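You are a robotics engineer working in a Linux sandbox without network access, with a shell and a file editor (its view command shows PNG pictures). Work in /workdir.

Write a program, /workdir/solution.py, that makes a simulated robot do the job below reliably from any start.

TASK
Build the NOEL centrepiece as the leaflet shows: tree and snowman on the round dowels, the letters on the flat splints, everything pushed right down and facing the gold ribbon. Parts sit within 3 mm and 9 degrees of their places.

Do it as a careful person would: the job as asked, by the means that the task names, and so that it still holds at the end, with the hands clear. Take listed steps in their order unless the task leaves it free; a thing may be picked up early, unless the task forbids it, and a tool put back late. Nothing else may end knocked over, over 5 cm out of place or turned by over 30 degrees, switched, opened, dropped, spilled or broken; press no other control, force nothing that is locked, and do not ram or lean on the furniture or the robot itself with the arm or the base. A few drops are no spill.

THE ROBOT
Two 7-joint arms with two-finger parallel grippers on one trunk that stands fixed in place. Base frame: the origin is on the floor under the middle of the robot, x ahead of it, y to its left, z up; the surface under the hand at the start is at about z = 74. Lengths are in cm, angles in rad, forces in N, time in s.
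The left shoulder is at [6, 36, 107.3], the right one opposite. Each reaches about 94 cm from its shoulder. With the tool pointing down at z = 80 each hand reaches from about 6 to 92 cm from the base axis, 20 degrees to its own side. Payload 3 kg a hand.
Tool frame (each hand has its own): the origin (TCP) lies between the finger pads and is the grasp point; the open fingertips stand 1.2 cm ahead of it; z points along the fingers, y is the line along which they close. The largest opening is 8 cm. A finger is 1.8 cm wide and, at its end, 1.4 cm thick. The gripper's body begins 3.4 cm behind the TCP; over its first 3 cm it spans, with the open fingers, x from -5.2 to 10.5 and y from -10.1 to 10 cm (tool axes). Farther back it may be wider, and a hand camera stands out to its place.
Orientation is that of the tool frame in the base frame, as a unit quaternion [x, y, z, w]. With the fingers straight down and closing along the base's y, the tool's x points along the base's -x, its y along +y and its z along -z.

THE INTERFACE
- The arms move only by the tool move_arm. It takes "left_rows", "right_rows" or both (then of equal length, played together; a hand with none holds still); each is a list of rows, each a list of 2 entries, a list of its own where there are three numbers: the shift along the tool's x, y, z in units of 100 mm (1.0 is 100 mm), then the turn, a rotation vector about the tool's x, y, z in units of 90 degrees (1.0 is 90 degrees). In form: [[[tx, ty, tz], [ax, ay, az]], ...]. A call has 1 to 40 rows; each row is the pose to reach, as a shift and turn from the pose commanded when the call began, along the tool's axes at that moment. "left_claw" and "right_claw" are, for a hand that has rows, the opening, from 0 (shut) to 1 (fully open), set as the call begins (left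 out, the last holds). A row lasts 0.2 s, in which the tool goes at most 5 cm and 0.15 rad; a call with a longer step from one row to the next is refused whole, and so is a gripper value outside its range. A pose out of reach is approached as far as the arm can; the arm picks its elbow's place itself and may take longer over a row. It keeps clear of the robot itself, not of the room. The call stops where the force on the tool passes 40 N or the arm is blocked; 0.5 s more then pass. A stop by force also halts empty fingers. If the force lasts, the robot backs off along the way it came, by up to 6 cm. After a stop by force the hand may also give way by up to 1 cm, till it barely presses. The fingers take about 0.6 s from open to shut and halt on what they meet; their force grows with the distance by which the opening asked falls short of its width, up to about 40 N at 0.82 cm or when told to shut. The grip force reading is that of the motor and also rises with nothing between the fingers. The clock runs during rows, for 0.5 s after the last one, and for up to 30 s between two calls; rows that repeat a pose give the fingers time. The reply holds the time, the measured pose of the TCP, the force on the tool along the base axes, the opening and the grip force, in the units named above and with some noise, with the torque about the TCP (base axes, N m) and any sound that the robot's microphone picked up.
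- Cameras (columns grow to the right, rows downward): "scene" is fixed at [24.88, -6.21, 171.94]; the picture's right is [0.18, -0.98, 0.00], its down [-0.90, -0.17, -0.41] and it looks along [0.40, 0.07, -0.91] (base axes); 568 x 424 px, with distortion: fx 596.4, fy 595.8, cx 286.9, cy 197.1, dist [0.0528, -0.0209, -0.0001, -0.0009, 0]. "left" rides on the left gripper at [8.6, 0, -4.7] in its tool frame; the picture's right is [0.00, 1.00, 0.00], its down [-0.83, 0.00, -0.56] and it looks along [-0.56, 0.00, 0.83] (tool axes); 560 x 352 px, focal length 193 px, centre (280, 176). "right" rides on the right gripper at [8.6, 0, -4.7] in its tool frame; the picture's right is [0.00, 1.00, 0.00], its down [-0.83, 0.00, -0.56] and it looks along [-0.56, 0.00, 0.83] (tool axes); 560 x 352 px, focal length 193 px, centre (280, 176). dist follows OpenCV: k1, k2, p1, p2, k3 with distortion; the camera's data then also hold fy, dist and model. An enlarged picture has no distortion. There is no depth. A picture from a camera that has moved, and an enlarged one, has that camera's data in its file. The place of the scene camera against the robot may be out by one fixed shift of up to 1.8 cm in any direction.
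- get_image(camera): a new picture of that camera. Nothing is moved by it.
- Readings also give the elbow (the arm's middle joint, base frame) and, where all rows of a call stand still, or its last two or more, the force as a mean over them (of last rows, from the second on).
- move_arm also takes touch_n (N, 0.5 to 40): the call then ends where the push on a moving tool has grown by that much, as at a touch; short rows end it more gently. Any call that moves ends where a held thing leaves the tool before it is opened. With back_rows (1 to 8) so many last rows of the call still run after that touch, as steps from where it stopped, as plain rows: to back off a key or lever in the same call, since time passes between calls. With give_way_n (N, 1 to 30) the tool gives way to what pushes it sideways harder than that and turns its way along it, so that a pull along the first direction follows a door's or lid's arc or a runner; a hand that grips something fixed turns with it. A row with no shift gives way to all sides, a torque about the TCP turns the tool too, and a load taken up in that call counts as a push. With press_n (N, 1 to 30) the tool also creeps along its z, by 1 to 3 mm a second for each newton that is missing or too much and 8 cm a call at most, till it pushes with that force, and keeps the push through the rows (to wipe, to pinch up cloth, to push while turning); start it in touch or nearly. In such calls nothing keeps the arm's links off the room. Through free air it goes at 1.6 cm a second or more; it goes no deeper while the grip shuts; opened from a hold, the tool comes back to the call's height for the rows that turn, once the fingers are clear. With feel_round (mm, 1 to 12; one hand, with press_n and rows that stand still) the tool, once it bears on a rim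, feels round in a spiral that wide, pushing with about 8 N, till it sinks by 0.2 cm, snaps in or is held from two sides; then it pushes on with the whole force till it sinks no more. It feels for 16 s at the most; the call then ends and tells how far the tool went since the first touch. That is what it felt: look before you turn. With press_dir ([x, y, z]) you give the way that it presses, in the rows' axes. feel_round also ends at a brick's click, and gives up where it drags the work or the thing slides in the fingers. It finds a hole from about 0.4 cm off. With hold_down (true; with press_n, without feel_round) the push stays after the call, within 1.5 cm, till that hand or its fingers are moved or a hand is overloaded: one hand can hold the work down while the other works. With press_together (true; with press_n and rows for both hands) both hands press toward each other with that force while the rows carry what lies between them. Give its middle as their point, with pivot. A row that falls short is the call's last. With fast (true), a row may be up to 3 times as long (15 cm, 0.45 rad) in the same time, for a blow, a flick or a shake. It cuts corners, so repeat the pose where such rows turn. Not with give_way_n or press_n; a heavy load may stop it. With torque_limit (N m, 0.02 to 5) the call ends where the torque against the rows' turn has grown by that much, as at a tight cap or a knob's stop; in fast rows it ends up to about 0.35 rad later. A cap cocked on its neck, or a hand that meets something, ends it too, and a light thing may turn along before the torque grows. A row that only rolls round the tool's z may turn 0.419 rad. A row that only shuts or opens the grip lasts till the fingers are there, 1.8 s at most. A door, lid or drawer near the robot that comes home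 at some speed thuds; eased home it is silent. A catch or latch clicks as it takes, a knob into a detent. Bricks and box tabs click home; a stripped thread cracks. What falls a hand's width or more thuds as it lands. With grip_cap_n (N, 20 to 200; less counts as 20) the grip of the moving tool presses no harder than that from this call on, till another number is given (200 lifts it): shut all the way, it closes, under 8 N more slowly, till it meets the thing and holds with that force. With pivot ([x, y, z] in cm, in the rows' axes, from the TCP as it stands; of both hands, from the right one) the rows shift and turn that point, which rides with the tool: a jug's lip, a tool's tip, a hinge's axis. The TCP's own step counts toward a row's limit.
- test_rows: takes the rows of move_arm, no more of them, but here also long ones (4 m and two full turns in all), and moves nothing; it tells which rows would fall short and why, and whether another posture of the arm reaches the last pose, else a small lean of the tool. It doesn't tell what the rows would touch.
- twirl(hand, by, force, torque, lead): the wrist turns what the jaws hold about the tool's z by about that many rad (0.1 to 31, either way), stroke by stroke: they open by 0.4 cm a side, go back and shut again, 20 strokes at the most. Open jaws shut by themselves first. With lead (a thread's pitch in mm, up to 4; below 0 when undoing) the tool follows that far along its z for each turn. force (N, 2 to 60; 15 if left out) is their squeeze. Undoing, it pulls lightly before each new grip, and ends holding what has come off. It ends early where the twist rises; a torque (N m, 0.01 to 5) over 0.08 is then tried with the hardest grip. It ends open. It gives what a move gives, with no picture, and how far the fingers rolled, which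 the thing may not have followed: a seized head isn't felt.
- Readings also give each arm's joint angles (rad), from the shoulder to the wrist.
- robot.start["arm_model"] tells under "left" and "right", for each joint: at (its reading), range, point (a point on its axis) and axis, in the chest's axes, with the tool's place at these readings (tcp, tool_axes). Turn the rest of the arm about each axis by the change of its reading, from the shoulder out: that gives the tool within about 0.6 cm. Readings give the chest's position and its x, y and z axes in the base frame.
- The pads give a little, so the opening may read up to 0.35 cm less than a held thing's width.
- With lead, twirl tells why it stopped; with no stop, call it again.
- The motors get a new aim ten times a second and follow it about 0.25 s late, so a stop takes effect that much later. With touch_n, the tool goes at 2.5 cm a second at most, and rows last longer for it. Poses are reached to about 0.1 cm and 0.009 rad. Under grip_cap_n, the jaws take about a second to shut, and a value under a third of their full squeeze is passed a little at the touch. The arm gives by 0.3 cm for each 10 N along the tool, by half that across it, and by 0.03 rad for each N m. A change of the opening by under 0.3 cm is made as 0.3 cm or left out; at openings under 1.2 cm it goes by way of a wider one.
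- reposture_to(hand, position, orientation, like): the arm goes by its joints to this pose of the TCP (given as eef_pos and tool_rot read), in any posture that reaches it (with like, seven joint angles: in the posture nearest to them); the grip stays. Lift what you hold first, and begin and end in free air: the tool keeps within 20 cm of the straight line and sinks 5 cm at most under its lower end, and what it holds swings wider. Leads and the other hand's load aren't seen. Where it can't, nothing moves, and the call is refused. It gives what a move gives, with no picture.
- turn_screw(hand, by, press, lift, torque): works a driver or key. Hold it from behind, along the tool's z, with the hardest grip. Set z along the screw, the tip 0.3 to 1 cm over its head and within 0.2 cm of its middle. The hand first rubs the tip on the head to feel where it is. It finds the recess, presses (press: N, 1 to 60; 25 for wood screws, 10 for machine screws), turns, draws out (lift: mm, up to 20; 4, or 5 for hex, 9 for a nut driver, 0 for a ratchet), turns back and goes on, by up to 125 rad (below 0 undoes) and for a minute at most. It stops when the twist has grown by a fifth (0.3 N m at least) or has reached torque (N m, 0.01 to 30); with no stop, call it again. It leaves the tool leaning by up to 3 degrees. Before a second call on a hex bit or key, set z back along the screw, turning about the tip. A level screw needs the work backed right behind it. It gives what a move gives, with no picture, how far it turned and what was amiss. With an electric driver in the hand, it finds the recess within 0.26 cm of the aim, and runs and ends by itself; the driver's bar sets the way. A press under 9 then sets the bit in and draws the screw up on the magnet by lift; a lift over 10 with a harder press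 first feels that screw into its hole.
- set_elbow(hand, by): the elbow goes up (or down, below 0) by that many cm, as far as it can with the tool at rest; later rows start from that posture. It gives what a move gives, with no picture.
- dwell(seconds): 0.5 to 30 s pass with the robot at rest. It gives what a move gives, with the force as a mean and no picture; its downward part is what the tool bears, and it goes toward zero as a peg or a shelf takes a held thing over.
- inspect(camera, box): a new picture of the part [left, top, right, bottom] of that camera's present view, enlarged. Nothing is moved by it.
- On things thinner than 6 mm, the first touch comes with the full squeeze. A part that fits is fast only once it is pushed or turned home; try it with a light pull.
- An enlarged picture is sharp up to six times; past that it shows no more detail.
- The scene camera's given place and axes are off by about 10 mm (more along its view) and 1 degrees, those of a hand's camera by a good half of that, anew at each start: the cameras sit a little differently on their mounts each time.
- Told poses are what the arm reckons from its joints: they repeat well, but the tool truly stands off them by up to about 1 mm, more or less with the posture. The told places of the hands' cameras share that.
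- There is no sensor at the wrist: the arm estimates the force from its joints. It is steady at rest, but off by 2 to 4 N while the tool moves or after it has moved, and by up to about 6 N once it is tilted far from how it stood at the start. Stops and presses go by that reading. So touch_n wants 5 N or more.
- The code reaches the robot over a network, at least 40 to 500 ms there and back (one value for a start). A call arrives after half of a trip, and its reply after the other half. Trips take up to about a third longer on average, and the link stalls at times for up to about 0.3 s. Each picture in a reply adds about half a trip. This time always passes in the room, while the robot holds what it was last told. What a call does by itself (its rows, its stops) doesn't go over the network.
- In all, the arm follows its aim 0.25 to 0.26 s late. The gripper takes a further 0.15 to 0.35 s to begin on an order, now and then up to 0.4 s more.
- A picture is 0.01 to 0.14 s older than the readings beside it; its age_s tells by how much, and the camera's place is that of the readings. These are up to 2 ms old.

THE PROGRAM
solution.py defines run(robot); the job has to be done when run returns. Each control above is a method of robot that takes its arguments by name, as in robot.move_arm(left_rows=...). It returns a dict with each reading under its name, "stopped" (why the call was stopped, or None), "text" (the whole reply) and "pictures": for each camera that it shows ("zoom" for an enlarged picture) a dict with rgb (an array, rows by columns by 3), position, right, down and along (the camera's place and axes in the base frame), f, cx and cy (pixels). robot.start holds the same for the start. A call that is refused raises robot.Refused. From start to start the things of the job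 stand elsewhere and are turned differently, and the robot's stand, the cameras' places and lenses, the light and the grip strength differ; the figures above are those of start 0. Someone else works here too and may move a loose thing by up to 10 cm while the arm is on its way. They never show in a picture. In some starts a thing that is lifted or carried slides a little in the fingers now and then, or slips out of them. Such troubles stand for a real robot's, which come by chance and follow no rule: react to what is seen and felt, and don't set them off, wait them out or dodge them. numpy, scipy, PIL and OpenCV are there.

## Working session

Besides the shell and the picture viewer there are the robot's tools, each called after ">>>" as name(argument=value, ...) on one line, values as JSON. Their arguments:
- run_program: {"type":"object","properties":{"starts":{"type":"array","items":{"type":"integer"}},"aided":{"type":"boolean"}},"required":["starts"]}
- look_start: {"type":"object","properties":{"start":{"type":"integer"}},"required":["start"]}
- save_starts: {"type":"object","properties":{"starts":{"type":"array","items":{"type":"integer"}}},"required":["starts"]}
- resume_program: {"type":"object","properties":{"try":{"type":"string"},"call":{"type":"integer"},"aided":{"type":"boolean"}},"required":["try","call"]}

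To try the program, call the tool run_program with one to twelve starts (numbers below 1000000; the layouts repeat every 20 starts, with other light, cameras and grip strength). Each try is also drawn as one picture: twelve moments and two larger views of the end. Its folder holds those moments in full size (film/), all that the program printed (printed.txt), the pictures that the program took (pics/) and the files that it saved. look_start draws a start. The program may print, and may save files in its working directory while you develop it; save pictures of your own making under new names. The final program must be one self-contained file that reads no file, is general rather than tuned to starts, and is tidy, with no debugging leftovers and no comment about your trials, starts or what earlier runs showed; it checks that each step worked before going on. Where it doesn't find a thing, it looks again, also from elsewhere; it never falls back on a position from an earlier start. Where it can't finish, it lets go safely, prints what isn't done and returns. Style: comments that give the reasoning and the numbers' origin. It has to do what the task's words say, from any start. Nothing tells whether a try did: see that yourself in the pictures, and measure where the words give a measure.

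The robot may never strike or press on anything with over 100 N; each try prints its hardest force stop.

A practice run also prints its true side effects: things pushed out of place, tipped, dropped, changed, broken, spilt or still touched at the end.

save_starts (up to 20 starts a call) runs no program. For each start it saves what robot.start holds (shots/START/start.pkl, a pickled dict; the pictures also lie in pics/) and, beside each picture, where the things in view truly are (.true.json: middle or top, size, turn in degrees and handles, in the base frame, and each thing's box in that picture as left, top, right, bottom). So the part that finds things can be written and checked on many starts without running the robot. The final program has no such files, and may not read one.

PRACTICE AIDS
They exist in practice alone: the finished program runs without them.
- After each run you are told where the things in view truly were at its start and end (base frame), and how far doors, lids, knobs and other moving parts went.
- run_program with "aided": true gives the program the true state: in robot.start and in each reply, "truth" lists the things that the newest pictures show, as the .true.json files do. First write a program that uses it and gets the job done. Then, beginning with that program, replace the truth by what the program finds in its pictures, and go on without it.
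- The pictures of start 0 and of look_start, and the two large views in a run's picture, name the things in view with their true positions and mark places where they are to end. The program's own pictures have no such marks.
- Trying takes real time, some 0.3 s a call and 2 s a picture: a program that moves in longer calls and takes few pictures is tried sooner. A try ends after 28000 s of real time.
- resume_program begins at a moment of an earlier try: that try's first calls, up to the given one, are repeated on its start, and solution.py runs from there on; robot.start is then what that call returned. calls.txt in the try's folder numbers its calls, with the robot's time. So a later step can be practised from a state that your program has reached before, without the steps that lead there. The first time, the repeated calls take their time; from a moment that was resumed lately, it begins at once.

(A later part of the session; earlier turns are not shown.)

>>> run_program(starts=[153,154,155,156,157,158,159,160])

```text
start 153: the program ran to its end; ended at 2221 s after 1511 calls; force stops 0; side effects: none; picture: runs/066_start153/film.png
truly, at the start (base frame, cm): round bamboo dowel middle [64.1, 23.9, 80.4], turned -90.0 degrees; round bamboo dowel middle [64.1, 20.0, 80.4], turned -90.0 degrees; flat bamboo splint middle [44.3, 26.8, 76.5], turned -90.0 degrees; flat bamboo splint middle [44.3, 24.2, 76.5], turned -90.0 degrees; flat bamboo splint middle [44.3, 21.6, 76.5], turned -90.0 degrees; flat bamboo splint middle [44.3, 19.0, 76.5], turned -90.0 degrees; largest green tree tier middle [55.8, 14.0, 75.9], turned -90.0 degrees; large green tree tier middle [37.5, 17.1, 75.6], turned 152.0 degrees; small green tree tier middle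 [49.9, 20.6, 75.9], turned -111.0 degrees; smallest green tree tier middle [60.8, -11.0, 75.9], turned 170.0 degrees; gold tree star middle [64.2, 12.0, 77.1], turned -90.0 degrees; snowman body middle [61.6, -16.9, 77.1], turned -154.0 degrees; snowman head middle [60.1, -37.6, 76.6], turned -92.0 degrees; black snowman hat middle [66.7, -36.0, 75.9], turned -94.0 degrees; red letter n middle [48.3, -40.1, 78.0], turned -42.0 degrees; red letter o middle [44.5, -29.0, 78.0], turned 24.0 degrees
truly, at the end (base frame, cm): flat bamboo splint middle [47.2, 5.7, 77.2], turned -90.0 degrees; flat bamboo splint middle [47.3, -14.0, 77.2], turned -90.0 degrees; largest green tree tier middle [53.5, 2.3, 78.7], turned -90.0 degrees; large green tree tier middle [53.4, 2.2, 80.7], turned -105.0 degrees; small green tree tier middle [53.4, 2.3, 82.7], turned -159.0 degrees; smallest green tree tier middle [53.4, 2.3, 84.7], turned -137.0 degrees; gold tree star middle [53.4, 2.3, 87.9], turned -92.0 degrees; snowman body middle [53.5, -12.1, 79.9], turned -90.0 degrees; snowman head middle [52.9, -12.2, 83.9], turned -90.0 degrees; black snowman hat middle [53.4, -12.1, 86.7], turned -19.0 degrees; red letter n middle [47.3, 3.9, 80.8], turned -90.0 degrees; red letter o middle [47.3, -2.4, 80.8], turned 90.0 degrees; red letter e middle [47.2, -8.5, 80.8], turned -90.0 degrees; red letter l middle [47.2, -14.1, 80.8], turned -90.0 degrees
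the head: it is turned
The centrepiece is built.

start 154: the program ran to its end; ended at 1852 s after 1461 calls; force stops 0; side effects: none; picture: runs/066_start154/film.png
truly, at the start (base frame, cm): round bamboo dowel middle [59.1, 23.9, 80.4], turned -90.0 degrees; round bamboo dowel middle [59.3, 20.1, 80.4], turned -90.0 degrees; largest green tree tier middle [50.8, 14.0, 75.9], turned -90.0 degrees; large green tree tier middle [51.3, 29.8, 75.9], turned -5.0 degrees; small green tree tier middle [34.9, 33.9, 75.6], turned 168.0 degrees; smallest green tree tier middle [43.0, 17.1, 75.9], turned 124.0 degrees; gold tree star middle [59.2, 12.0, 77.1], turned -90.0 degrees; snowman body middle [56.9, -20.4, 77.1], turned 35.0 degrees; snowman head middle [55.5, -30.5, 76.6], turned 100.0 degrees; black snowman hat middle [57.0, -40.7, 75.9], turned 121.0 degrees; red letter n middle [56.6, -35.5, 78.0], turned -6.0 degrees; red letter o middle [40.9, -23.6, 78.0], turned -177.0 degrees; red letter e middle [41.6, -36.7, 78.0], turned 56.0 degrees; red letter l middle [48.0, -26.2, 78.0], turned -43.0 degrees; white foam plinth middle [45.8, -5.0, 76.3], turned -90.0 degrees; centrepiece work board middle [48.8, -5.0, 75.6], turned -90.0 degrees
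truly, at the end (base frame, cm): flat bamboo splint middle [42.2, -14.0, 77.2], turned 90.0 degrees; largest green tree tier middle [48.4, 2.3, 78.7], turned -105.0 degrees; large green tree tier middle [48.4, 2.3, 80.7], turned -32.0 degrees; small green tree tier middle [48.4, 2.3, 82.7], turned 119.0 degrees; smallest green tree tier middle [48.4, 2.3, 84.7], turned 66.0 degrees; gold tree star middle [48.4, 2.3, 88.0], turned -90.0 degrees; snowman body middle [48.4, -12.1, 79.9], turned -90.0 degrees; snowman head middle [47.9, -12.2, 83.9], turned -88.0 degrees; black snowman hat middle [48.4, -12.1, 86.7], turned 111.0 degrees; red letter n middle [42.2, 3.9, 80.8], turned -90.0 degrees; red letter o middle [42.2, -2.3, 80.8], turned -90.0 degrees; red letter e middle [42.3, -8.4, 80.8], turned -90.0 degrees; red letter l middle [42.2, -14.1, 80.8], turned -90.0 degrees
The centrepiece is built.

start 155: the program ran to its end; ended at 2475 s after 1818 calls; force stops 0; side effects: none; picture: runs/066_start155/film.png
truly, at the start (base frame, cm): round bamboo dowel middle [59.1, 23.9, 80.4], turned -90.0 degrees; round bamboo dowel middle [59.3, 20.1, 80.4], turned -90.0 degrees; largest green tree tier middle [53.2, 18.2, 75.9], turned -155.0 degrees; large green tree tier middle [36.2, 32.6, 75.9], turned -103.0 degrees; small green tree tier middle [58.2, 31.9, 75.9], turned 52.0 degrees; smallest green tree tier middle [42.8, 18.8, 75.9], turned -93.0 degrees; gold tree star middle [59.2, 12.0, 77.1], turned -90.0 degrees; snowman body middle [57.1, -20.9, 77.1], turned 24.0 degrees; snowman head middle [51.7, -41.3, 76.6], turned 33.0 degrees; black snowman hat middle [64.6, -36.2, 75.7], turned 57.0 degrees; red letter n middle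 [49.8, -34.3, 78.0], turned -90.0 degrees; red letter o middle [44.0, -29.3, 78.0], turned -67.0 degrees; red letter e middle [40.7, -39.1, 78.0], turned -94.0 degrees; red letter l middle [49.8, -25.2, 78.0], turned -90.0 degrees; centrepiece leaflet middle [78.5, -1.6, 87.3], turned -97.0 degrees; white foam plinth middle [45.8, -5.0, 76.3], turned -90.0 degrees
truly, at the end (base frame, cm): flat bamboo splint middle [42.2, -14.2, 77.2], turned -90.0 degrees; largest green tree tier middle [48.4, 2.2, 78.7], turned -180.0 degrees; large green tree tier middle [48.3, 2.2, 80.7], turned 87.0 degrees; small green tree tier middle [48.3, 2.2, 82.7], turned 15.0 degrees; smallest green tree tier middle [48.3, 2.2, 84.7], turned -178.0 degrees; gold tree star middle [48.3, 2.2, 87.9], turned -97.0 degrees; snowman body middle [48.4, -12.2, 79.9], turned -90.0 degrees; snowman head middle [47.8, -12.2, 83.9], turned -90.0 degrees; black snowman hat middle [48.4, -12.2, 86.7], turned 119.0 degrees; red letter n middle [42.2, 3.8, 80.8], turned -90.0 degrees; red letter o middle [42.2, -2.5, 80.8], turned -90.0 degrees; red letter e middle [42.2, -8.5, 80.8], turned -90.0 degrees; red letter l middle [42.2, -14.2, 80.8], turned -90.0 degrees
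the largest tier: something has been moved
the N: stopped in row 4 (right hand): the held thing left the tool; the commanded pose is now the measured one
the N: it is not in the hand
the N: it is not in the hand
The centrepiece is built.

start 156: the program ran to its end; ended at 3003 s after 2338 calls; force stops 1, the hardest at 40 N; side effects: none; picture: runs/066_start156/film.png
truly, at the start (base frame, cm): round bamboo dowel middle [64.1, 23.9, 80.4], turned -90.0 degrees; round bamboo dowel middle [64.1, 20.0, 80.4], turned -90.0 degrees; flat bamboo splint middle [44.3, 26.8, 76.5], turned -90.0 degrees; flat bamboo splint middle [44.3, 24.2, 76.5], turned -90.0 degrees; flat bamboo splint middle [44.3, 21.6, 76.5], turned -90.0 degrees; flat bamboo splint middle [44.3, 19.0, 76.5], turned -90.0 degrees; largest green tree tier middle [53.6, 17.9, 75.9], turned -1.0 degrees; large green tree tier middle [51.4, 28.0, 75.9], turned -6.0 degrees; small green tree tier middle [59.5, 32.2, 75.9], turned 141.0 degrees; smallest green tree tier middle [47.8, 13.8, 75.9], turned -90.0 degrees; gold tree star middle [64.2, 12.0, 77.1], turned -90.0 degrees; snowman body middle [61.7, -15.3, 77.1], turned 67.0 degrees; snowman head middle [61.7, -38.4, 76.6], turned 112.0 degrees; black snowman hat middle [50.4, -39.8, 75.9], turned -27.0 degrees; red letter n middle [55.2, -35.2, 78.0], turned 95.0 degrees; red letter o middle [46.3, -25.4, 78.0], turned -90.0 degrees
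truly, at the end (base frame, cm): flat bamboo splint middle [47.3, -14.1, 77.2], turned -90.0 degrees; flat bamboo splint middle [47.3, 5.7, 77.2], turned -90.0 degrees; largest green tree tier middle [53.4, 2.2, 78.7], turned 14.0 degrees; large green tree tier middle [53.4, 2.2, 80.7], turned -31.0 degrees; small green tree tier middle [53.4, 2.2, 82.7], turned 92.0 degrees; smallest green tree tier middle [53.4, 2.2, 84.7], turned -74.0 degrees; gold tree star middle [53.4, 2.2, 87.9], turned -89.0 degrees; snowman body middle [53.4, -12.1, 79.9], turned -90.0 degrees; snowman head middle [52.9, -12.1, 83.9], turned -90.0 degrees; black snowman hat middle [53.4, -12.1, 86.7], turned -129.0 degrees; red letter n middle [47.3, 3.9, 80.8], turned -90.0 degrees; red letter o middle [47.3, -2.4, 80.8], turned -90.0 degrees; red letter e middle [47.3, -8.4, 80.8], turned -90.0 degrees; red letter l middle [47.2, -14.1, 80.8], turned -90.0 degrees
the head: it is turned
the L: the L's splint is not in its place
the L's splint: the fingers have no room
the L: the L's splint is not in its place
the E: stopped in row 8 (right hand): the held thing left the tool; the commanded pose is now the measured one
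The centrepiece is built.

start 157: the program ran to its end; ended at 1574 s after 1467 calls; force stops 0; side effects: none; picture: runs/066_start157/film.png
truly, at the start (base frame, cm): round bamboo dowel middle [59.1, 28.9, 80.4], turned -90.0 degrees; round bamboo dowel middle [59.1, 25.0, 80.4], turned -90.0 degrees; largest green tree tier middle [50.8, 19.0, 75.9], turned -90.0 degrees; large green tree tier middle [54.2, 26.0, 75.9], turned 86.0 degrees; small green tree tier middle [33.2, 32.3, 75.7], turned -131.0 degrees; smallest green tree tier middle [42.8, 18.8, 75.9], turned -90.0 degrees; gold tree star middle [46.0, 24.7, 77.1], turned -171.0 degrees; snowman body middle [71.9, -30.0, 76.2], turned -129.0 degrees; snowman head middle [58.7, -24.5, 76.6], turned -90.0 degrees; black snowman hat middle [62.6, -36.6, 75.9], turned 79.0 degrees; red letter n middle [46.9, -34.8, 78.0], turned 30.0 degrees; red letter o middle [38.1, -21.7, 78.0], turned -13.0 degrees; red letter e middle [38.8, -30.2, 78.0], turned 20.0 degrees; red letter l middle [48.2, -24.1, 78.0], turned -118.0 degrees; white foam plinth middle [45.8, 0.0, 76.3], turned -90.0 degrees; centrepiece work board middle [48.8, 0.0, 75.6], turned -90.0 degrees
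truly, at the end (base frame, cm): flat bamboo splint middle [42.3, -9.1, 77.2], turned 89.0 degrees; largest green tree tier middle [48.5, 7.3, 78.7], turned -135.0 degrees; large green tree tier middle [48.4, 7.3, 80.7], turned 26.0 degrees; small green tree tier middle [48.4, 7.3, 82.7], turned 107.0 degrees; smallest green tree tier middle [48.4, 7.3, 84.7], turned -73.0 degrees; gold tree star middle [48.5, 7.2, 87.9], turned 93.0 degrees; snowman body middle [48.5, -7.1, 79.9], turned -88.0 degrees; snowman head middle [47.9, -7.2, 83.9], turned -88.0 degrees; black snowman hat middle [48.5, -7.2, 86.7], turned 123.0 degrees; red letter n middle [42.2, 8.9, 80.8], turned -90.0 degrees; red letter o middle [42.3, 2.5, 80.8], turned -90.0 degrees; red letter e middle [42.2, -3.3, 80.8], turned -90.0 degrees; red letter l middle [42.3, -9.1, 80.8], turned -91.0 degrees
The centrepiece is built.

start 158: the program ran to its end; ended at 1644 s after 1529 calls; force stops 0; side effects: none; picture: runs/066_start158/film.png
truly, at the start (base frame, cm): round bamboo dowel middle [59.1, 23.9, 80.4], turned -90.0 degrees; round bamboo dowel middle [59.1, 20.0, 80.4], turned -90.0 degrees; flat bamboo splint middle [39.3, 19.0, 76.5], turned -90.0 degrees; largest green tree tier middle [50.8, 14.0, 75.9], turned -90.0 degrees; large green tree tier middle [45.3, 23.1, 75.9], turned 180.0 degrees; small green tree tier middle [33.2, 30.7, 75.7], turned -88.0 degrees; smallest green tree tier middle [42.8, 13.8, 75.9], turned -90.0 degrees; gold tree star middle [59.2, 12.0, 77.1], turned -90.0 degrees; snowman body middle [57.6, -18.1, 77.1], turned -165.0 degrees; snowman head middle [61.8, -30.7, 76.6], turned -173.0 degrees; black snowman hat middle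 [62.1, -36.9, 75.9], turned 167.0 degrees; red letter n middle [51.4, -34.4, 78.0], turned 173.0 degrees; red letter o middle [44.5, -27.9, 78.0], turned -12.0 degrees; red letter e middle [44.3, -41.2, 78.0], turned -127.0 degrees; red letter l middle [53.0, -25.1, 78.0], turned -143.0 degrees; white foam plinth middle [45.8, -5.0, 76.3], turned -90.0 degrees
truly, at the end (base frame, cm): flat bamboo splint middle [42.3, -8.4, 77.2], turned -90.0 degrees; flat bamboo splint middle [42.3, -14.0, 77.2], turned -89.0 degrees; largest green tree tier middle [48.4, 2.3, 78.7], turned -110.0 degrees; large green tree tier middle [48.4, 2.3, 80.7], turned 121.0 degrees; small green tree tier middle [48.4, 2.3, 82.7], turned 170.0 degrees; smallest green tree tier middle [48.4, 2.3, 84.7], turned -1.0 degrees; gold tree star middle [48.4, 2.3, 87.9], turned -91.0 degrees; snowman body middle [48.4, -12.1, 79.9], turned -90.0 degrees; snowman head middle [47.9, -12.1, 83.9], turned -90.0 degrees; black snowman hat middle [48.4, -12.1, 86.7], turned -152.0 degrees; red letter n middle [42.3, 3.9, 80.8], turned -90.0 degrees; red letter o middle [42.3, -2.4, 80.8], turned 90.0 degrees; red letter e middle [42.2, -8.4, 80.8], turned -90.0 degrees; red letter l middle [42.2, -14.0, 80.8], turned -89.0 degrees
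the body: it is turned
The centrepiece is built.

start 159: the program ran to its end; ended at 1854 s after 1518 calls; force stops 0; side effects: none; picture: runs/066_start159/film.png
truly, at the start (base frame, cm): round bamboo dowel middle [54.1, 28.9, 80.4], turned -90.0 degrees; round bamboo dowel middle [54.3, 25.1, 80.4], turned -90.0 degrees; flat bamboo splint middle [34.3, 31.8, 76.5], turned -90.0 degrees; flat bamboo splint middle [34.3, 29.2, 76.5], turned -90.0 degrees; flat bamboo splint middle [34.3, 26.6, 76.5], turned -90.0 degrees; flat bamboo splint middle [34.3, 24.0, 76.5], turned -90.0 degrees; largest green tree tier middle [45.8, 19.0, 75.9], turned -90.0 degrees; large green tree tier middle [39.4, 34.0, 75.9], turned 70.0 degrees; small green tree tier middle [27.8, 28.3, 75.6], turned 137.0 degrees; smallest green tree tier middle [37.7, 21.4, 75.9], turned -124.0 degrees; gold tree star middle [54.2, 17.0, 77.1], turned -90.0 degrees; snowman body middle [52.2, -11.5, 77.1], turned 28.0 degrees; snowman head middle [59.0, -34.8, 76.6], turned 33.0 degrees; black snowman hat middle [31.6, -30.2, 75.9], turned 177.0 degrees; red letter n middle [41.2, -31.1, 78.0], turned -134.0 degrees; red letter o middle [36.1, -23.3, 78.0], turned 174.0 degrees
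truly, at the end (base frame, cm): largest green tree tier middle [43.5, 7.3, 78.7], turned -111.0 degrees; large green tree tier middle [43.4, 7.3, 80.7], turned 131.0 degrees; small green tree tier middle [43.4, 7.3, 82.7], turned 30.0 degrees; smallest green tree tier middle [43.4, 7.2, 84.7], turned -155.0 degrees; gold tree star middle [43.4, 7.2, 87.9], turned -90.0 degrees; snowman body middle [43.5, -7.1, 79.9], turned -90.0 degrees; snowman head middle [42.9, -7.1, 83.9], turned -88.0 degrees; black snowman hat middle [43.5, -7.1, 86.7], turned -178.0 degrees; red letter n middle [37.2, 8.9, 80.8], turned -90.0 degrees; red letter o middle [37.3, 2.7, 80.8], turned 87.0 degrees; red letter e middle [37.5, -2.6, 79.7], turned -103.0 degrees; red letter l middle [37.2, -9.1, 80.8], turned -87.0 degrees
the E: the E's splint is not in its place
the E's splint: there is no room for a grip
the E's splint: there is no room for a grip
the E's splint: there is no room for a grip
the E's splint: there is no room for a grip
the E's splint: there is no room for a grip
the E's splint: there is no room for a grip
the E's splint: there is no room for a grip
the E's splint: there is no room for a grip
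the E's splint: there is no room for a grip
the E's splint: there is no room for a grip
the E's splint: there is no room for a grip
the E's splint: there is no room for a grip
the E's splint: there is no room for a grip
the E's splint: there is no room for a grip
the E's splint: there is no room for a grip
the E's splint: there is no room for a grip
the E's splint: there is no room for a grip
the E's splint: there is no room for a grip
Not done: the E's splint, the E

start 160: the program ran to its end; ended at 1589 s after 1434 calls; force stops 0; side effects: none; picture: runs/066_start160/film.png
truly, at the start (base frame, cm): round bamboo dowel middle [74.1, 23.9, 80.4], turned -90.0 degrees; round bamboo dowel middle [74.3, 20.1, 80.4], turned -90.0 degrees; flat bamboo splint middle [54.3, 26.8, 76.5], turned -90.0 degrees; flat bamboo splint middle [54.3, 24.2, 76.5], turned -90.0 degrees; flat bamboo splint middle [54.3, 21.6, 76.5], turned -90.0 degrees; flat bamboo splint middle [54.3, 19.0, 76.5], turned -90.0 degrees; largest green tree tier middle [65.8, 14.0, 75.9], turned -90.0 degrees; large green tree tier middle [48.1, 20.3, 75.7], turned 165.0 degrees; small green tree tier middle [68.3, 23.6, 75.9], turned 31.0 degrees; smallest green tree tier middle [60.3, 19.5, 75.9], turned -107.0 degrees; gold tree star middle [74.2, 12.0, 77.1], turned -90.0 degrees; snowman body middle [74.2, -21.5, 77.1], turned -90.0 degrees; snowman head middle [67.8, -34.7, 76.6], turned 95.0 degrees; black snowman hat middle [63.3, -42.0, 75.9], turned 147.0 degrees; red letter n middle [60.4, -30.0, 78.0], turned 110.0 degrees; red letter o middle [56.3, -25.4, 78.0], turned -90.0 degrees
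truly, at the end (base frame, cm): flat bamboo splint middle [57.2, -2.5, 77.2], turned -90.0 degrees; flat bamboo splint middle [57.2, 5.6, 77.2], turned -90.0 degrees; flat bamboo splint middle [57.2, -14.1, 77.2], turned -90.0 degrees; largest green tree tier middle [63.4, 2.1, 78.7], turned -107.0 degrees; large green tree tier middle [63.4, 2.1, 80.7], turned 105.0 degrees; small green tree tier middle [63.4, 2.1, 82.7], turned -17.0 degrees; smallest green tree tier middle [63.4, 2.1, 84.7], turned -139.0 degrees; gold tree star middle [63.3, 2.1, 87.9], turned -89.0 degrees; snowman body middle [63.4, -12.2, 79.9], turned -90.0 degrees; snowman head middle [62.9, -12.2, 83.9], turned -90.0 degrees; black snowman hat middle [63.4, -12.2, 86.7], turned 163.0 degrees; red letter n middle [57.2, 3.8, 80.8], turned -90.0 degrees; red letter o middle [57.1, -2.5, 80.8], turned -90.0 degrees; red letter e middle [57.2, -8.5, 80.8], turned -90.0 degrees; red letter l middle [57.2, -14.2, 80.8], turned -90.0 degrees
The centrepiece is built.
```

```bash
cd /workdir; grep -n "BUILD" runs/066_start159/log.txt | tail -9; awk '/BUILD 17/{f=1} f' runs/066_start159/log.txt | cut -c1-230 | head -70
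```

```text
139: 642   727 == BUILD 9 the hat
181: 764   873 == BUILD 10 the O's splint
198: 818   933 == BUILD 11 the N's splint
226: 918  1059 == BUILD 12 the E's splint
242: 971  1120 == BUILD 13 the L's splint
268:1126  1280 == BUILD 14 the N
284:1186  1348 == BUILD 15 the L
302:1248  1418 == BUILD 16 the O
319:1309  1486 == BUILD 17 the E
1309  1486 == BUILD 17 the E
1312  1494    untwist right [-0.12 -0.63 -0.29  2.26 -0.17  1.5  -0.33]
1313  1494 PICK the E left cost 2.31 w 2.0 open 3.4 at [0.  1.4 5.6] from [ 32.1 -36.4  77.9] yaw -104 to [37.2 -3.5 77.7] yaw -90 lean [-12.   0.] rise 0.00 q [-0.12 -0.64 -0.29  2.26 -0.17  1.5  -0.34]
1317  1501    refit the E True [179] sc 0.98 seen 26 d [ 0.08 -0.03  0.09] r [ 0.1 -0.2  0. ] n1
1320  1505    refit the E True [180] sc 0.99 seen 17 d [-0.02 -0.03  0.05] r [-0.1  0.1  0.1] n1
1331  1519    close 1.85 True 2.0 5.4
1332  1519    hand w 2.0 N 5.4 rel [ 0.01 -0.01 -0.  ] [0.  0.1 0.2] [181] sc 0.99 seen 16 n 1 z 80.82 F [-0.1  1.1  0.8]
1335  1522    hand w 2.0 N 5.4 rel [ 0.04 -0.01 -0.  ] [-0.   0.1  0. ] [182] sc 0.99 seen 16 n 1 z 83.73 F [ 1.1  0.6 -1.8]
1337  1525    STOP row 12 (left hand): the held thing left the tool [] [40.56, -5.06, 95.3] [0.5, -0.3, -0.7]
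1345  1530    sight MISHAP [183] sc 0.00 seen 10 d [0. 0. 0.] r [0. 0. 0.] n1
1345  1530   MISHAP sight the E's splint is not in its place
1345  1530   MISHAP insert the E's splint is not in its place
1345  1530   MISHAP step the E's splint is not in its place
1381  1564 find: missing ["the E's splint"] found [('the E', [37.5, -2.7, 79.6], 90)] cpu 208
1409  1619 find: missing [] found [("the E's splint", [24.8, -17.4, 74.1], 86)] cpu 40
1419  1674    untwist right [-0.11 -0.64 -0.29  2.26 -0.17  1.5  -0.34]
1443  1692 find: missing [] found [("the E's splint", [24.5, -48.0, 73.8], 89)] cpu 34
1443  1692   study the E's splint (array([ 24.5, -48. ,  73.8]), 'up', array([-0.  , -1.  ,  0.01]), 'yaw 3') 
1443  1692 DRAG the E's splint [ 24.52 -48.02  73.85]
1443  1692    dragged to [ 23.9  -17.9   89.44] F [ 1.4  0.9 -0.8]
1443  1692   MISHAP step there is no room for a grip
1447  1727   study the E's splint (array([ 24.5, -48. ,  73.8]), 'up', array([-0.  , -1.  ,  0.01]), 'yaw 3') 
1447  1727 DRAG the E's splint [ 24.52 -48.02  73.85]
1447  1727    dragged to [ 23.89 -17.9   89.44] F [ 1.5  0.9 -0.8]
1447  1727   MISHAP step there is no room for a grip
1451  1734   study the E's splint (array([ 24.5, -48. ,  73.8]), 'up', array([-0.  , -1.  ,  0.01]), 'yaw 3') 
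1451  1734 DRAG the E's splint [ 24.52 -48.02  73.85]
1451  1734    dragged to [ 23.89 -17.9   89.44] F [ 1.4  0.9 -0.6]
1451  1734   MISHAP step there is no room for a grip
1455  1742   study the E's splint (array([ 24.5, -48. ,  73.8]), 'up', array([-0.  , -1.  ,  0.01]), 'yaw 3') 
1455  1742 DRAG the E's splint [ 24.52 -48.02  73.85]
1455  1742    dragged to [ 23.89 -17.9   89.44] F [ 1.5  1.1 -0.7]
1455  1742   MISHAP step there is no room for a grip
1459  1748   study the E's splint (array([ 24.5, -48. ,  73.8]), 'up', array([-0.  , -1.  ,  0.01]), 'yaw 3') 
1459  1748 DRAG the E's splint [ 24.52 -48.02  73.85]
1459  1748    dragged to [ 23.89 -17.9   89.44] F [ 1.6  1.  -0.8]
1459  1748   MISHAP step there is no room for a grip
1463  1755   study the E's splint (array([ 24.5, -48. ,  73.8]), 'up', array([-0.  , -1.  ,  0.01]), 'yaw 3') 
1463  1755 DRAG the E's splint [ 24.52 -48.02  73.85]
1463  1755    dragged to [ 23.89 -17.9   89.44] F [ 1.5  0.9 -0.8]
1463  1755   MISHAP step there is no room for a grip
1467  1762   study the E's splint (array([ 24.5, -48. ,  73.8]), 'up', array([-0.  , -1.  ,  0.01]), 'yaw 3') 
1467  1762 DRAG the E's splint [ 24.52 -48.02  73.85]
1467  1762    dragged to [ 23.89 -17.9   89.44] F [ 1.6  1.  -0.7]
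1467  1762   MISHAP step there is no room for a grip
1471  1769   study the E's splint (array([ 24.5, -48. ,  73.8]), 'up', array([-0.  , -1.  ,  0.01]), 'yaw 3') 
1471  1769 DRAG the E's splint [ 24.52 -48.02  73.85]
1471  1769    dragged to [ 23.89 -17.9   89.44] F [ 1.6  1.  -0.8]
1471  1769   MISHAP step there is no room for a grip
1475  1777   study the E's splint (array([ 24.5, -48. ,  73.8]), 'up', array([-0.  , -1.  ,  0.01]), 'yaw 3') 
1475  1777 DRAG the E's splint [ 24.52 -48.02  73.85]
1475  1777    dragged to [ 23.89 -17.9   89.44] F [ 1.6  1.  -0.7]
1475  1777   MISHAP step there is no room for a grip
1479  1784   study the E's splint (array([ 24.5, -48. ,  73.8]), 'up', array([-0.  , -1.  ,  0.01]), 'yaw 3') 
1479  1784 DRAG the E's splint [ 24.52 -48.02  73.85]
1479  1784    dragged to [ 23.89 -17.9   89.44] F [ 1.6  1.  -0.8]
1479  1784   MISHAP step there is no room for a grip
1483  1791   study the E's splint (array([ 24.5, -48. ,  73.8]), 'up', array([-0.  , -1.  ,  0.01]), 'yaw 3') 
1483  1791 DRAG the E's splint [ 24.52 -48.02  73.85]
1483  1791    dragged to [ 23.89 -17.9   89.44] F [ 1.5  1.  -0.8]
1483  1791   MISHAP step there is no room for a grip
1487  1798   study the E's splint (array([ 24.5, -48. ,  73.8]), 'up', array([-0.  , -1.  ,  0.01]), 'yaw 3') 
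1487  1798 DRAG the E's splint [ 24.52 -48.02  73.85]
1487  1798    dragged to [ 23.89 -17.9   89.44] F [ 1.5  1.  -0.7]
1487  1798   MISHAP step there is no room for a grip
1491  1805   study the E's splint (array([ 24.5, -48. ,  73.8]), 'up', array([-0.  , -1.  ,  0.01]), 'yaw 3') 
1491  1805 DRAG the E's splint [ 24.52 -48.02  73.85]
1491  1805    dragged to [ 23.89 -17.9   89.44] F [ 1.6  1.1 -0.8]
1491  1805   MISHAP step there is no room for a grip
1495  1812   study the E's splint (array([ 24.5, -48. ,  73.8]), 'up', array([-0.  , -1.  ,  0.01]), 'yaw 3') 
```

```bash
cd /workdir; awk '/BUILD 15/{f=1} f' runs/066_start156/log.txt | cut -c1-230 | head -120
```

```text
1111  1380 == BUILD 15 the L
1113  1380 PICK the L right cost 1.56 w 2.0 open 3.4 at [0.  1.4 5.9] from [ 50.9 -23.1  78. ] yaw 36 to [ 54.8 -26.1  74.8] yaw -45 lean [-8. -8.] rise 0.00 q [ 0.49  0.17  0.26  2.3  -0.07  0.67  0.8 ]
1117  1388    refit the L True [150] sc 0.99 seen 13 d [-0.02  0.06 -0.01] r [ 0.1 -0.3  0.2] n1
1120  1392    refit the L True [151] sc 0.97 seen 5 d [ 0.    0.01 -0.03] r [-0.   0.2 -0.2] n1
1121  1395    STOP row 4 (right hand): the held thing left the tool [] [49.75, -23.83, 81.05] [-1.7, -0.9, -0.4]
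1129  1405    close 1.85 True 1.87 3.3
1130  1405    hand w 1.87 N 3.3 rel [0.03 0.   0.02] [0. 0. 0.] [152] sc 0.94 seen 4 n 1 z 81.11 F [-1.6 -0.8 -0.7]
1131  1406    STOP row 2 (right hand): the held thing left the tool [] [49.77, -23.83, 81.59] [0.1, -0.2, -0.8]
1132  1407    STOP row 3 (right hand): the held thing left the tool [] [49.72, -23.85, 82.98] [0.2, -1.3, -1.0]
1134  1410    STOP row 3 (right hand): the held thing left the tool [] [49.74, -23.91, 88.7] [0.3, 0.1, -0.3]
1136  1411    hand w 1.85 N 2.1 rel [0.09 0.03 0.3 ] [0.  0.9 0. ] [153] sc 0.98 seen 17 n 1 z 88.75 F [ 0.5 -0.6  0. ]
1141  1418    hand w 1.85 N 1.8 rel [0.16 0.02 0.58] [-0.   1.4 -0.1] [154] sc 0.98 seen 17 n 1 z 82.91 F [ 0.3 -1.   0.4]
1143  1421    let go w 1.85 1.7 F [1.7 0.  0.4] foot [ 0.01 -0.    0.01]
1161  1450   study the L (array([ 54.8, -26.2,  77.9]), 'up', array([0., 0., 1.]), 'yaw 45') [155] sc 0.98 seen 126 d [ 0.04 -0.08 -0.  ] r [-0.1 -0.  -0.3] n5
1162  1450 PICK the L right cost 1.37 w 1.6 open 3.0 at [0.  1.4 5.2] from [ 54.8 -26.2  77.9] yaw 45 to [ 47.1 -14.1  77.6] yaw -0 lean [ -0. -12.] rise 0.00 q [ 0.27  0.23 -0.02  2.4   0.01  0.52  1.64]
1166  1458    refit the L True [156] sc 0.98 seen 29 d [-0.    0.02 -0.  ] r [-0.1 -0.1  0. ] n1
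1169  1462    refit the L True [157] sc 0.96 seen 25 d [-0.    0.01 -0.  ] r [-0.1  0.1 -0. ] n1
1181  1478    close 1.45 True 1.45 2.4
1182  1478    hand w 1.45 N 2.4 rel [-0.1   0.14  0.06] [ 0.1  0.  -0.1] [158] sc 0.97 seen 23 n 1 z 80.37 F [-0.6 -1.1  2.4]
1185  1482    hand w 1.45 N 2.2 rel [-0.13  0.14  0.09] [0.  0.2 0. ] [159] sc 0.98 seen 23 n 1 z 83.31 F [-0.8 -0.7  1.8]
1194  1489    sight [ 0.08 -0.03  0.03] [160] sc 0.86 seen 11 d [-0.11  0.08 -0.  ] r [-0.1  0.  -0.2] n1
1197  1491    hand w 1.43 N 1.9 rel [-0.1   0.15  0.16] [0.  0.1 0.1] [161] sc 0.97 seen 23 n 1 z 88.19 F [-0.2  0.   0.3]
1199  1494    hand w 1.45 N 2.0 rel [-0.11  0.13  0.17] [-0.   0.2  0.1] [162] sc 0.96 seen 23 n 1 z 85.63 F [-0.5 -2.7  0.3]
1203  1499    hand w 1.47 N 2.7 rel [-0.1   0.12  0.09] [ 0.1  0.9 -0.1] [163] sc 0.97 seen 23 n 3 z 83.92 F [ 0.4 -0.3  2.2]
1203  1499    sink 0.55 True foot [ 0.   -0.04  0.15]
1206  1502    hand w 1.47 N 2.8 rel [-0.16  0.12 -0.46] [ 0.1 -0.3 -0.1] [164] sc 0.97 seen 23 n 3 z 83.25 F [0.1 0.  3.4]
1206  1502    sink 1.1 False foot [ 0.01 -0.01  0.71]
1208  1504    hand w 1.47 N 3.2 rel [-0.18  0.11 -0.44] [ 0.  -0.5 -0. ] [165] sc 0.97 seen 23 n 1 z 88.28 F [ 1.5 -0.5  0.6]
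1217  1511    sight MISHAP [166] sc 0.00 seen 11 d [ 0.03  0.08 -0.  ] r [ 0. -0.  0.] n1
1217  1511   MISHAP sight the L's splint is not in its place
1217  1511   MISHAP insert the L's splint is not in its place
1217  1511   MISHAP step the L's splint is not in its place
1220  1515 PUT AWAY
1223  1519    STOP row 10 (right hand): the held thing left the tool [] [53.8, -25.13, 87.25] [-0.8, -1.2, 0.2]
1227  1522    hand w 1.43 N 1.6 rel [-0.16  0.17 -0.42] [ 0.  -0.5 -0.1] [167] sc 0.97 seen 23 n 1 z 81.60 F [-0.2 -1.2  1. ]
1229  1526    let go w 1.43 1.1 F [ 1.4 -1.9  1.6] foot [0.05 0.01 0.  ]
1260  1556 find: missing [] found [("the L's splint", [53.0, -26.2, 75.1], 89)] cpu 3
1274  1582   study the L's splint (array([ 52.9, -26.2,  75. ]), 'up', array([-0.41,  0.91,  0.01]), 'yaw -67') [169] sc 0.91 seen 24 d [-0.03  0.01 -0.08] r [-1.   1.2  0.2] n1
1275  1582 DRAG the L's splint [ 52.94 -26.17  75.  ]
1275  1582    dragged to [ 52.46 -23.9   85.88] F [ 0.2 -1.1  0.1]
1275  1582 PICK the L right cost 1.00 w 2.0 open 3.4 at [0.  1.4 5.6] from [ 54.8 -26.1  77.9] yaw -45 to [ 54.7 -39.1  74.8] yaw 45 lean [ 0. -0.] rise 0.00 q [ 0.8   0.23 -0.51  2.46  0.24  0.49  1.48]
1279  1590    refit the L True [170] sc 0.46 seen 20 d [0.4  0.   0.03] r [-0.8  2.3  3.2] n1
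1281  1594    STOP row 7 (right hand): the force on the tool changed by as much as was asked [] [54.44, -25.15, 82.06] [0.6, 0.6, 0.2]
1281  1594   MISHAP pick the fingers have no room
1281  1594   MISHAP pick the fingers have no room
1281  1594   MISHAP step the fingers have no room
1299  1622   study the L's splint (array([ 53. , -26.2,  75. ]), 'up', array([-0.41,  0.91,  0.  ]), 'yaw -67') [171] sc 0.90 seen 28 d [ 0.02 -0.01 -0.02] r [-0.4  0.2 -0. ] n1
1300  1622 DRAG the L's splint [ 52.96 -26.18  74.98]
1300  1622    dragged to [ 52.48 -23.81  85.82] F [-0.2 -2.3  1.3]
1300  1622 PICK the L right cost 1.03 w 2.0 open 3.4 at [0.  1.4 5.6] from [ 55.2 -26.1  78. ] yaw 138 to [ 54.7 -39.1  74.8] yaw 45 lean [ 0. -0.] rise 0.00 q [ 0.84  0.24 -0.55  2.46  0.25  0.5   1.48]
1304  1634    refit the L True [172] sc 0.96 seen 26 d [0.14 0.29 0.08] r [-6.5  4.7 -3.2] n1
1307  1639    refit the L True [173] sc 0.99 seen 27 d [-0.01  0.02  0.01] r [-0.1  0.  -0. ] n1
1308  1641    STOP row 4 (right hand): the held thing left the tool [] [54.78, -24.53, 80.75] [0.5, 0.6, -0.7]
1316  1651    close 1.85 True 1.87 2.6
1317  1651    hand w 1.87 N 2.6 rel [-0.03  0.02  0.04] [ 0.1  0.  -0.1] [174] sc 0.98 seen 21 n 1 z 80.83 F [ 0.6  0.7 -0.2]
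1319  1654    STOP row 3 (right hand): the held thing left the tool [] [54.8, -24.53, 83.75] [0.4, -0.1, -1.5]
1321  1655    hand w 1.87 N 1.7 rel [-0.01  0.02  0.14] [-0.2 -0.5 -0.4] [175] sc 0.99 seen 21 n 1 z 83.84 F [ 0.5 -0.2 -1.7]
1323  1658    STOP row 7 (right hand): the held thing left the tool [] [55.14, -29.77, 83.38] [0.5, 0.4, 0.3]
1326  1662    STOP row 3 (right hand): the held thing left the tool [] [55.61, -38.23, 82.17] [-0.6, 0.4, -0.6]
1328  1664    hand w 1.87 N 1.5 rel [0.03 0.03 0.44] [-0.  -5.2 -0.4] [176] sc 0.97 seen 21 n 2 z 82.21 F [-0.1 -0.7 -1.3]
1330  1667    let go w 1.89 2.5 F [ 0.5 -0.8  0.2] foot [0.02 0.01 0.05]
1348  1693   study the L's splint (array([ 53. , -26.2,  75. ]), 'up', array([ 0.41, -0.91,  0.  ]), 'yaw -66') [177] sc 0.92 seen 39 d [-0.   -0.    0.02] r [-0.7  1.3  0. ] n1
1349  1693 PICK the O right cost 0.72 w 2.0 open 3.4 at [0.  0.  5.6] from [ 46.2 -25.4  78. ] yaw 90 to [ 63.7 -34.1  74.8] yaw 45 lean [ 0. -0.] rise 0.00 q [ 0.88  0.24 -0.59  2.46  0.27  0.5   1.46]
1353  1702    refit the O True [178] sc 0.99 seen 22 d [-0.03 -0.   -0.02] r [ 0.  -0.1  0.1] n1
1356  1707    refit the O True [179] sc 0.99 seen 20 d [-0.02  0.02 -0.05] r [-0.3  0.   0.1] n1
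1365  1719    close 1.85 True 1.87 5.5
1366  1719    hand w 1.87 N 5.5 rel [-0.09  0.03  0.01] [ 0.1  0.3 -0. ] [180] sc 0.99 seen 16 n 1 z 80.71 F [-0.3 -1.6  1. ]
1367  1721    STOP row 4 (right hand): the held thing left the tool [] [46.17, -25.37, 82.32] [-0.4, -1.1, -1.7]
1370  1724    hand w 1.96 N 9.2 rel [-0.1   0.02  0.03] [0.1 0.3 0.1] [181] sc 0.99 seen 16 n 1 z 83.72 F [ 1.2 -0.4 -0.5]
1374  1728    STOP row 3 (right hand): the held thing left the tool [] [63.72, -34.06, 82.25] [-0.2, 0.4, -0.5]
1376  1729    hand w 1.87 N 4.8 rel [-0.08  0.03  0.09] [ 0.1 -0.   0.1] [182] sc 0.99 seen 16 n 1 z 82.29 F [ 0.  -0.3 -0.2]
1377  1731    STOP row 3 (right hand): the held thing left the tool [] [63.75, -34.19, 81.6] [0.9, -1.2, 0.9]
1379  1733    STOP row 1 (right hand): the held thing left the tool [] [63.74, -34.18, 81.48] [1.2, 0.4, -0.1]
1380  1734    STOP row 3 (right hand): the held thing left the tool [] [63.74, -34.18, 81.24] [-1.0, -0.3, 0.8]
1381  1736    let go w 1.87 5.5 F [0.7 0.4 1.8] foot [-0.   -0.02  0.07]
1399  1762   study the L's splint (array([ 52.9, -26.2,  75. ]), 'up', array([ 0.41, -0.91,  0.  ]), 'yaw -66') [183] sc 0.91 seen 40 d [-0.01 -0.   -0.  ] r [ 0. -0.  0.] n1
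1402  1769    untwist right [-0.12 -0.63 -0.28  2.26 -0.17  1.5  -0.34]
1403  1769 PICK the L's splint right cost 0.39 w 0.8 open 2.2 at [-1.   0.   0.4] from [ 52.9 -26.2  75. ] yaw -66 to [ 52.3 -24.7  75. ] yaw -66 lean [-0.  0.] rise 0.00 q [-0.12 -0.63 -0.28  2.26 -0.17  1.5  -0.34]
1407  1774    refit the L's splint True [184] sc 0.96 seen 9 d [-0.01  0.04  0.02] r [-1.  -0.5  0. ] n1
1410  1778    refit the L's splint True [185] sc 0.98 seen 9 d [ 0.01  0.04 -0.01] r [ 0.4  0.1 -0. ] n1
1411  1782    STOP row 12 (right hand): the force on the tool changed by as much as was asked [] [52.54, -25.0, 76.14] [0.8, -1.1, 2.1]
1414  1786    close 0.00 True 0.66 42.4
1415  1786    hand w 0.66 N 42.4 rel [-0.01  0.   -0.14] [0. 0. 0.] [186] sc 0.89 seen 2 n 1 z 76.23 F [ 1.  -0.5  1.8]
1418  1790    hand w 0.66 N 42.3 rel [-0.01  0.   -0.14] [0. 0. 0.] [187] sc 0.94 seen 2 n 1 z 79.16 F [ 1.3 -0.3 -1.9]
1421  1794    hand w 0.66 N 42.3 rel [-0.01  0.   -0.14] [0. 0. 0.] [188] sc 0.82 seen 2 n 1 z 105.95 F [ 0.7  0.8 -1.1]
1425  1800    hand w 0.66 N 41.6 rel [-0.01  0.   -0.14] [0. 0. 0.] [189] sc 0.88 seen 2 n 1 z 105.12 F [-0.9 -1.2  2.8]
1426  1800 PRESENT the L's splint left cost 1.61 w 0.8 open 2.0 at [0. 0. 3.] from [ 52.9 -26.1  75. ] yaw -0 to [ 47.1 -14.1  75.5] yaw -0 lean [ -0. -24.] rise 0.48 giver z [-0.   0.8 -0.6] taker z [ 0.01 -0.87 -0.49] q [ 0.27  
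1431  1813    close 0.00 True 0.7 42.4
1434  1818    withdraw right [(0.7, 41.6, array([-0.8,  0.2, -1.4])), (1.36, 0.0, array([-1.1, -2.7,  2.5]))]
1441  1832    hand w 0.7 N 42.1 rel [-0.02 -0.    0.01] [ 0. -1. -0.] [190] sc 0.96 seen 5 n 1 z 105.88 F [ 0.6  1.2 -0.7]
1450  1840    sight [ 0.16 -0.09  0.  ] 
1453  1842    hand w 0.7 N 41.7 rel [-0.03 -0.    0.01] [-0.  -0.9 -0.1] [191] sc 0.95 seen 5 n 1 z 84.95 F [1.2 0.5 0.6]
1455  1845    hand w 0.7 N 42.0 rel [-0.03 -0.    0.01] [-0.  -0.9 -0.1] [192] sc 0.95 seen 5 n 1 z 82.07 F [0.  0.7 0.7]
1459  1850    hand w 0.7 N 42.1 rel [ 0. -0.  0.] [0. 0. 0.] [193] sc 0.95 seen 3 n 1 z 80.29 F [-0.7  0.7  0.1]
1459  1850    sink 0.55 True foot [-0.1  -0.01 -0.07]
1462  1854    hand w 0.7 N 42.0 rel [ 0. -0.  0.] [0. 0. 0.] [194] sc 0.94 seen 1 n 1 z 79.26 F [-0.9  1.7 -0.5]
1462  1854    sink 1.0 True foot [-0.14 -0.01 -0.02]
1462  1854    let go w 0.7 42.0 F [-0.9  1.7 -0.5] foot [-0.14 -0.01  0.45]
1477  1869   examine the L's splint (array([ 0.15, -0.05,  0.03]), 'yaw 179.9 tilt 0.5') [195] sc 0.94 seen 10
1480  1876    untwist left [-0.11 -0.64 -0.29  2.26 -0.17  1.5  -0.33]
1494  1898   study the L (array([ 54.7, -39.1,  77.9]), 'up', array([ 0., -0.,  1.]), 'yaw -45') [196] sc 0.98 seen 128 d [-0.02 -0.04  0.01] r [-0.1 -0.  -0.4] n5
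1495  1898 PICK the L right cost 1.76 w 1.6 open 3.0 at [0.  1.4 5.2] from [ 54.7 -39.1  77.9] yaw -45 to [ 47.1 -14.1  77.6] yaw -0 lean [ -0. -24.] rise 0.00 q [ 0.57  0.23 -0.56  2.45  0.25  0.52  1.2 ]
1499  1903    refit the L True [197] sc 0.97 seen 29 d [-0.01  0.01  0.01] r [-0.2  0.  -0. ] n1
1502  1907    refit the L True [198] sc 0.98 seen 24 d [-0.02  0.02 -0.01] r [ 0.  -0.  -0.1] n1
1503  1910    STOP row 3 (right hand): the held thing left the tool [] [55.76, -38.02, 80.27] [0.8, 1.4, 0.8]
1512  1921    close 1.45 True 1.5 2.3
1513  1921    hand w 1.5 N 2.3 rel [ 0.04  0.1  -0.02] [-0.   0.4 -0.2] [199] sc 0.98 seen 23 n 1 z 80.33 F [0.8 1.3 0.8]
1516  1924    hand w 1.43 N 2.0 rel [0.01 0.15 0.04] [0.1 0.4 0.1] [200] sc 0.98 seen 22 n 1 z 83.33 F [ 3.  -0.6 -0.4]
1525  1932    sight [0.05 0.05 0.06] [201] sc 0.92 seen 8 d [-0.11  0.09  0.03] r [ 0.1  0.1 -0.2] n1
1528  1934    hand w 1.43 N 1.9 rel [0.09 0.16 0.14] [ 0.2  0.2 -0.1] [202] sc 0.96 seen 23 n 1 z 88.23 F [ 0.2 -0.6 -0.4]
1530  1937    hand w 1.45 N 2.0 rel [0.04 0.14 0.25] [ 0.2 -0.1 -0. ] [203] sc 0.96 seen 23 n 2 z 85.59 F [ 0.2 -0.3  1.4]
1534  1942    hand w 1.43 N 1.6 rel [-0.12  0.16 -0.28] [ 0.1 -0.4 -0.1] [204] sc 0.98 seen 23 n 3 z 83.92 F [ 0.2 -0.4  1.8]
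1534  1942    sink 0.55 False foot [-0.04  0.09  0.5 ]
1536  1944    hand w 1.43 N 1.7 rel [-0.1   0.16 -0.29] [ 0.1 -0.8 -0.1] [205] sc 0.97 seen 23 n 1 z 88.21 F [ 0.2 -1.1 -0.4]
1545  1950    sight [0.04 0.07 0.05] [206] sc 0.93 seen 8 d [-0.    0.03 -0.01] r [ 0.1 -0.1  0.1] n1
1548  1953    hand w 1.43 N 1.8 rel [-0.06  0.16 -0.21] [ 0.2 -1.   0. ] [207] sc 0.97 seen 23 n 1 z 87.91 F [ 0.4 -2.   1.3]
1550  1955    hand w 1.43 N 2.1 rel [-0.08  0.16 -0.16] [ 0.2 -0.9  0. ] [208] sc 0.97 seen 23 n 2 z 85.21 F [0.4 0.2 0.7]
1554  1960    hand w 1.43 N 1.2 rel [-0.23  0.17 -0.56] [0.2 0.1 0.1] [209] sc 0.97 seen 23 n 3 z 83.62 F [-0.9 -2.9  1.6]
1554  1960    sink 0.55 False foot [-0.02 -0.06  0.51]
1556  1963    hand w 1.43 N 2.3 rel [-0.24  0.16 -0.54] [0.1 0.1 0. ] [210] sc 0.98 seen 23 n 1 z 87.90 F [ 2.3 -1.2 -0.3]
```

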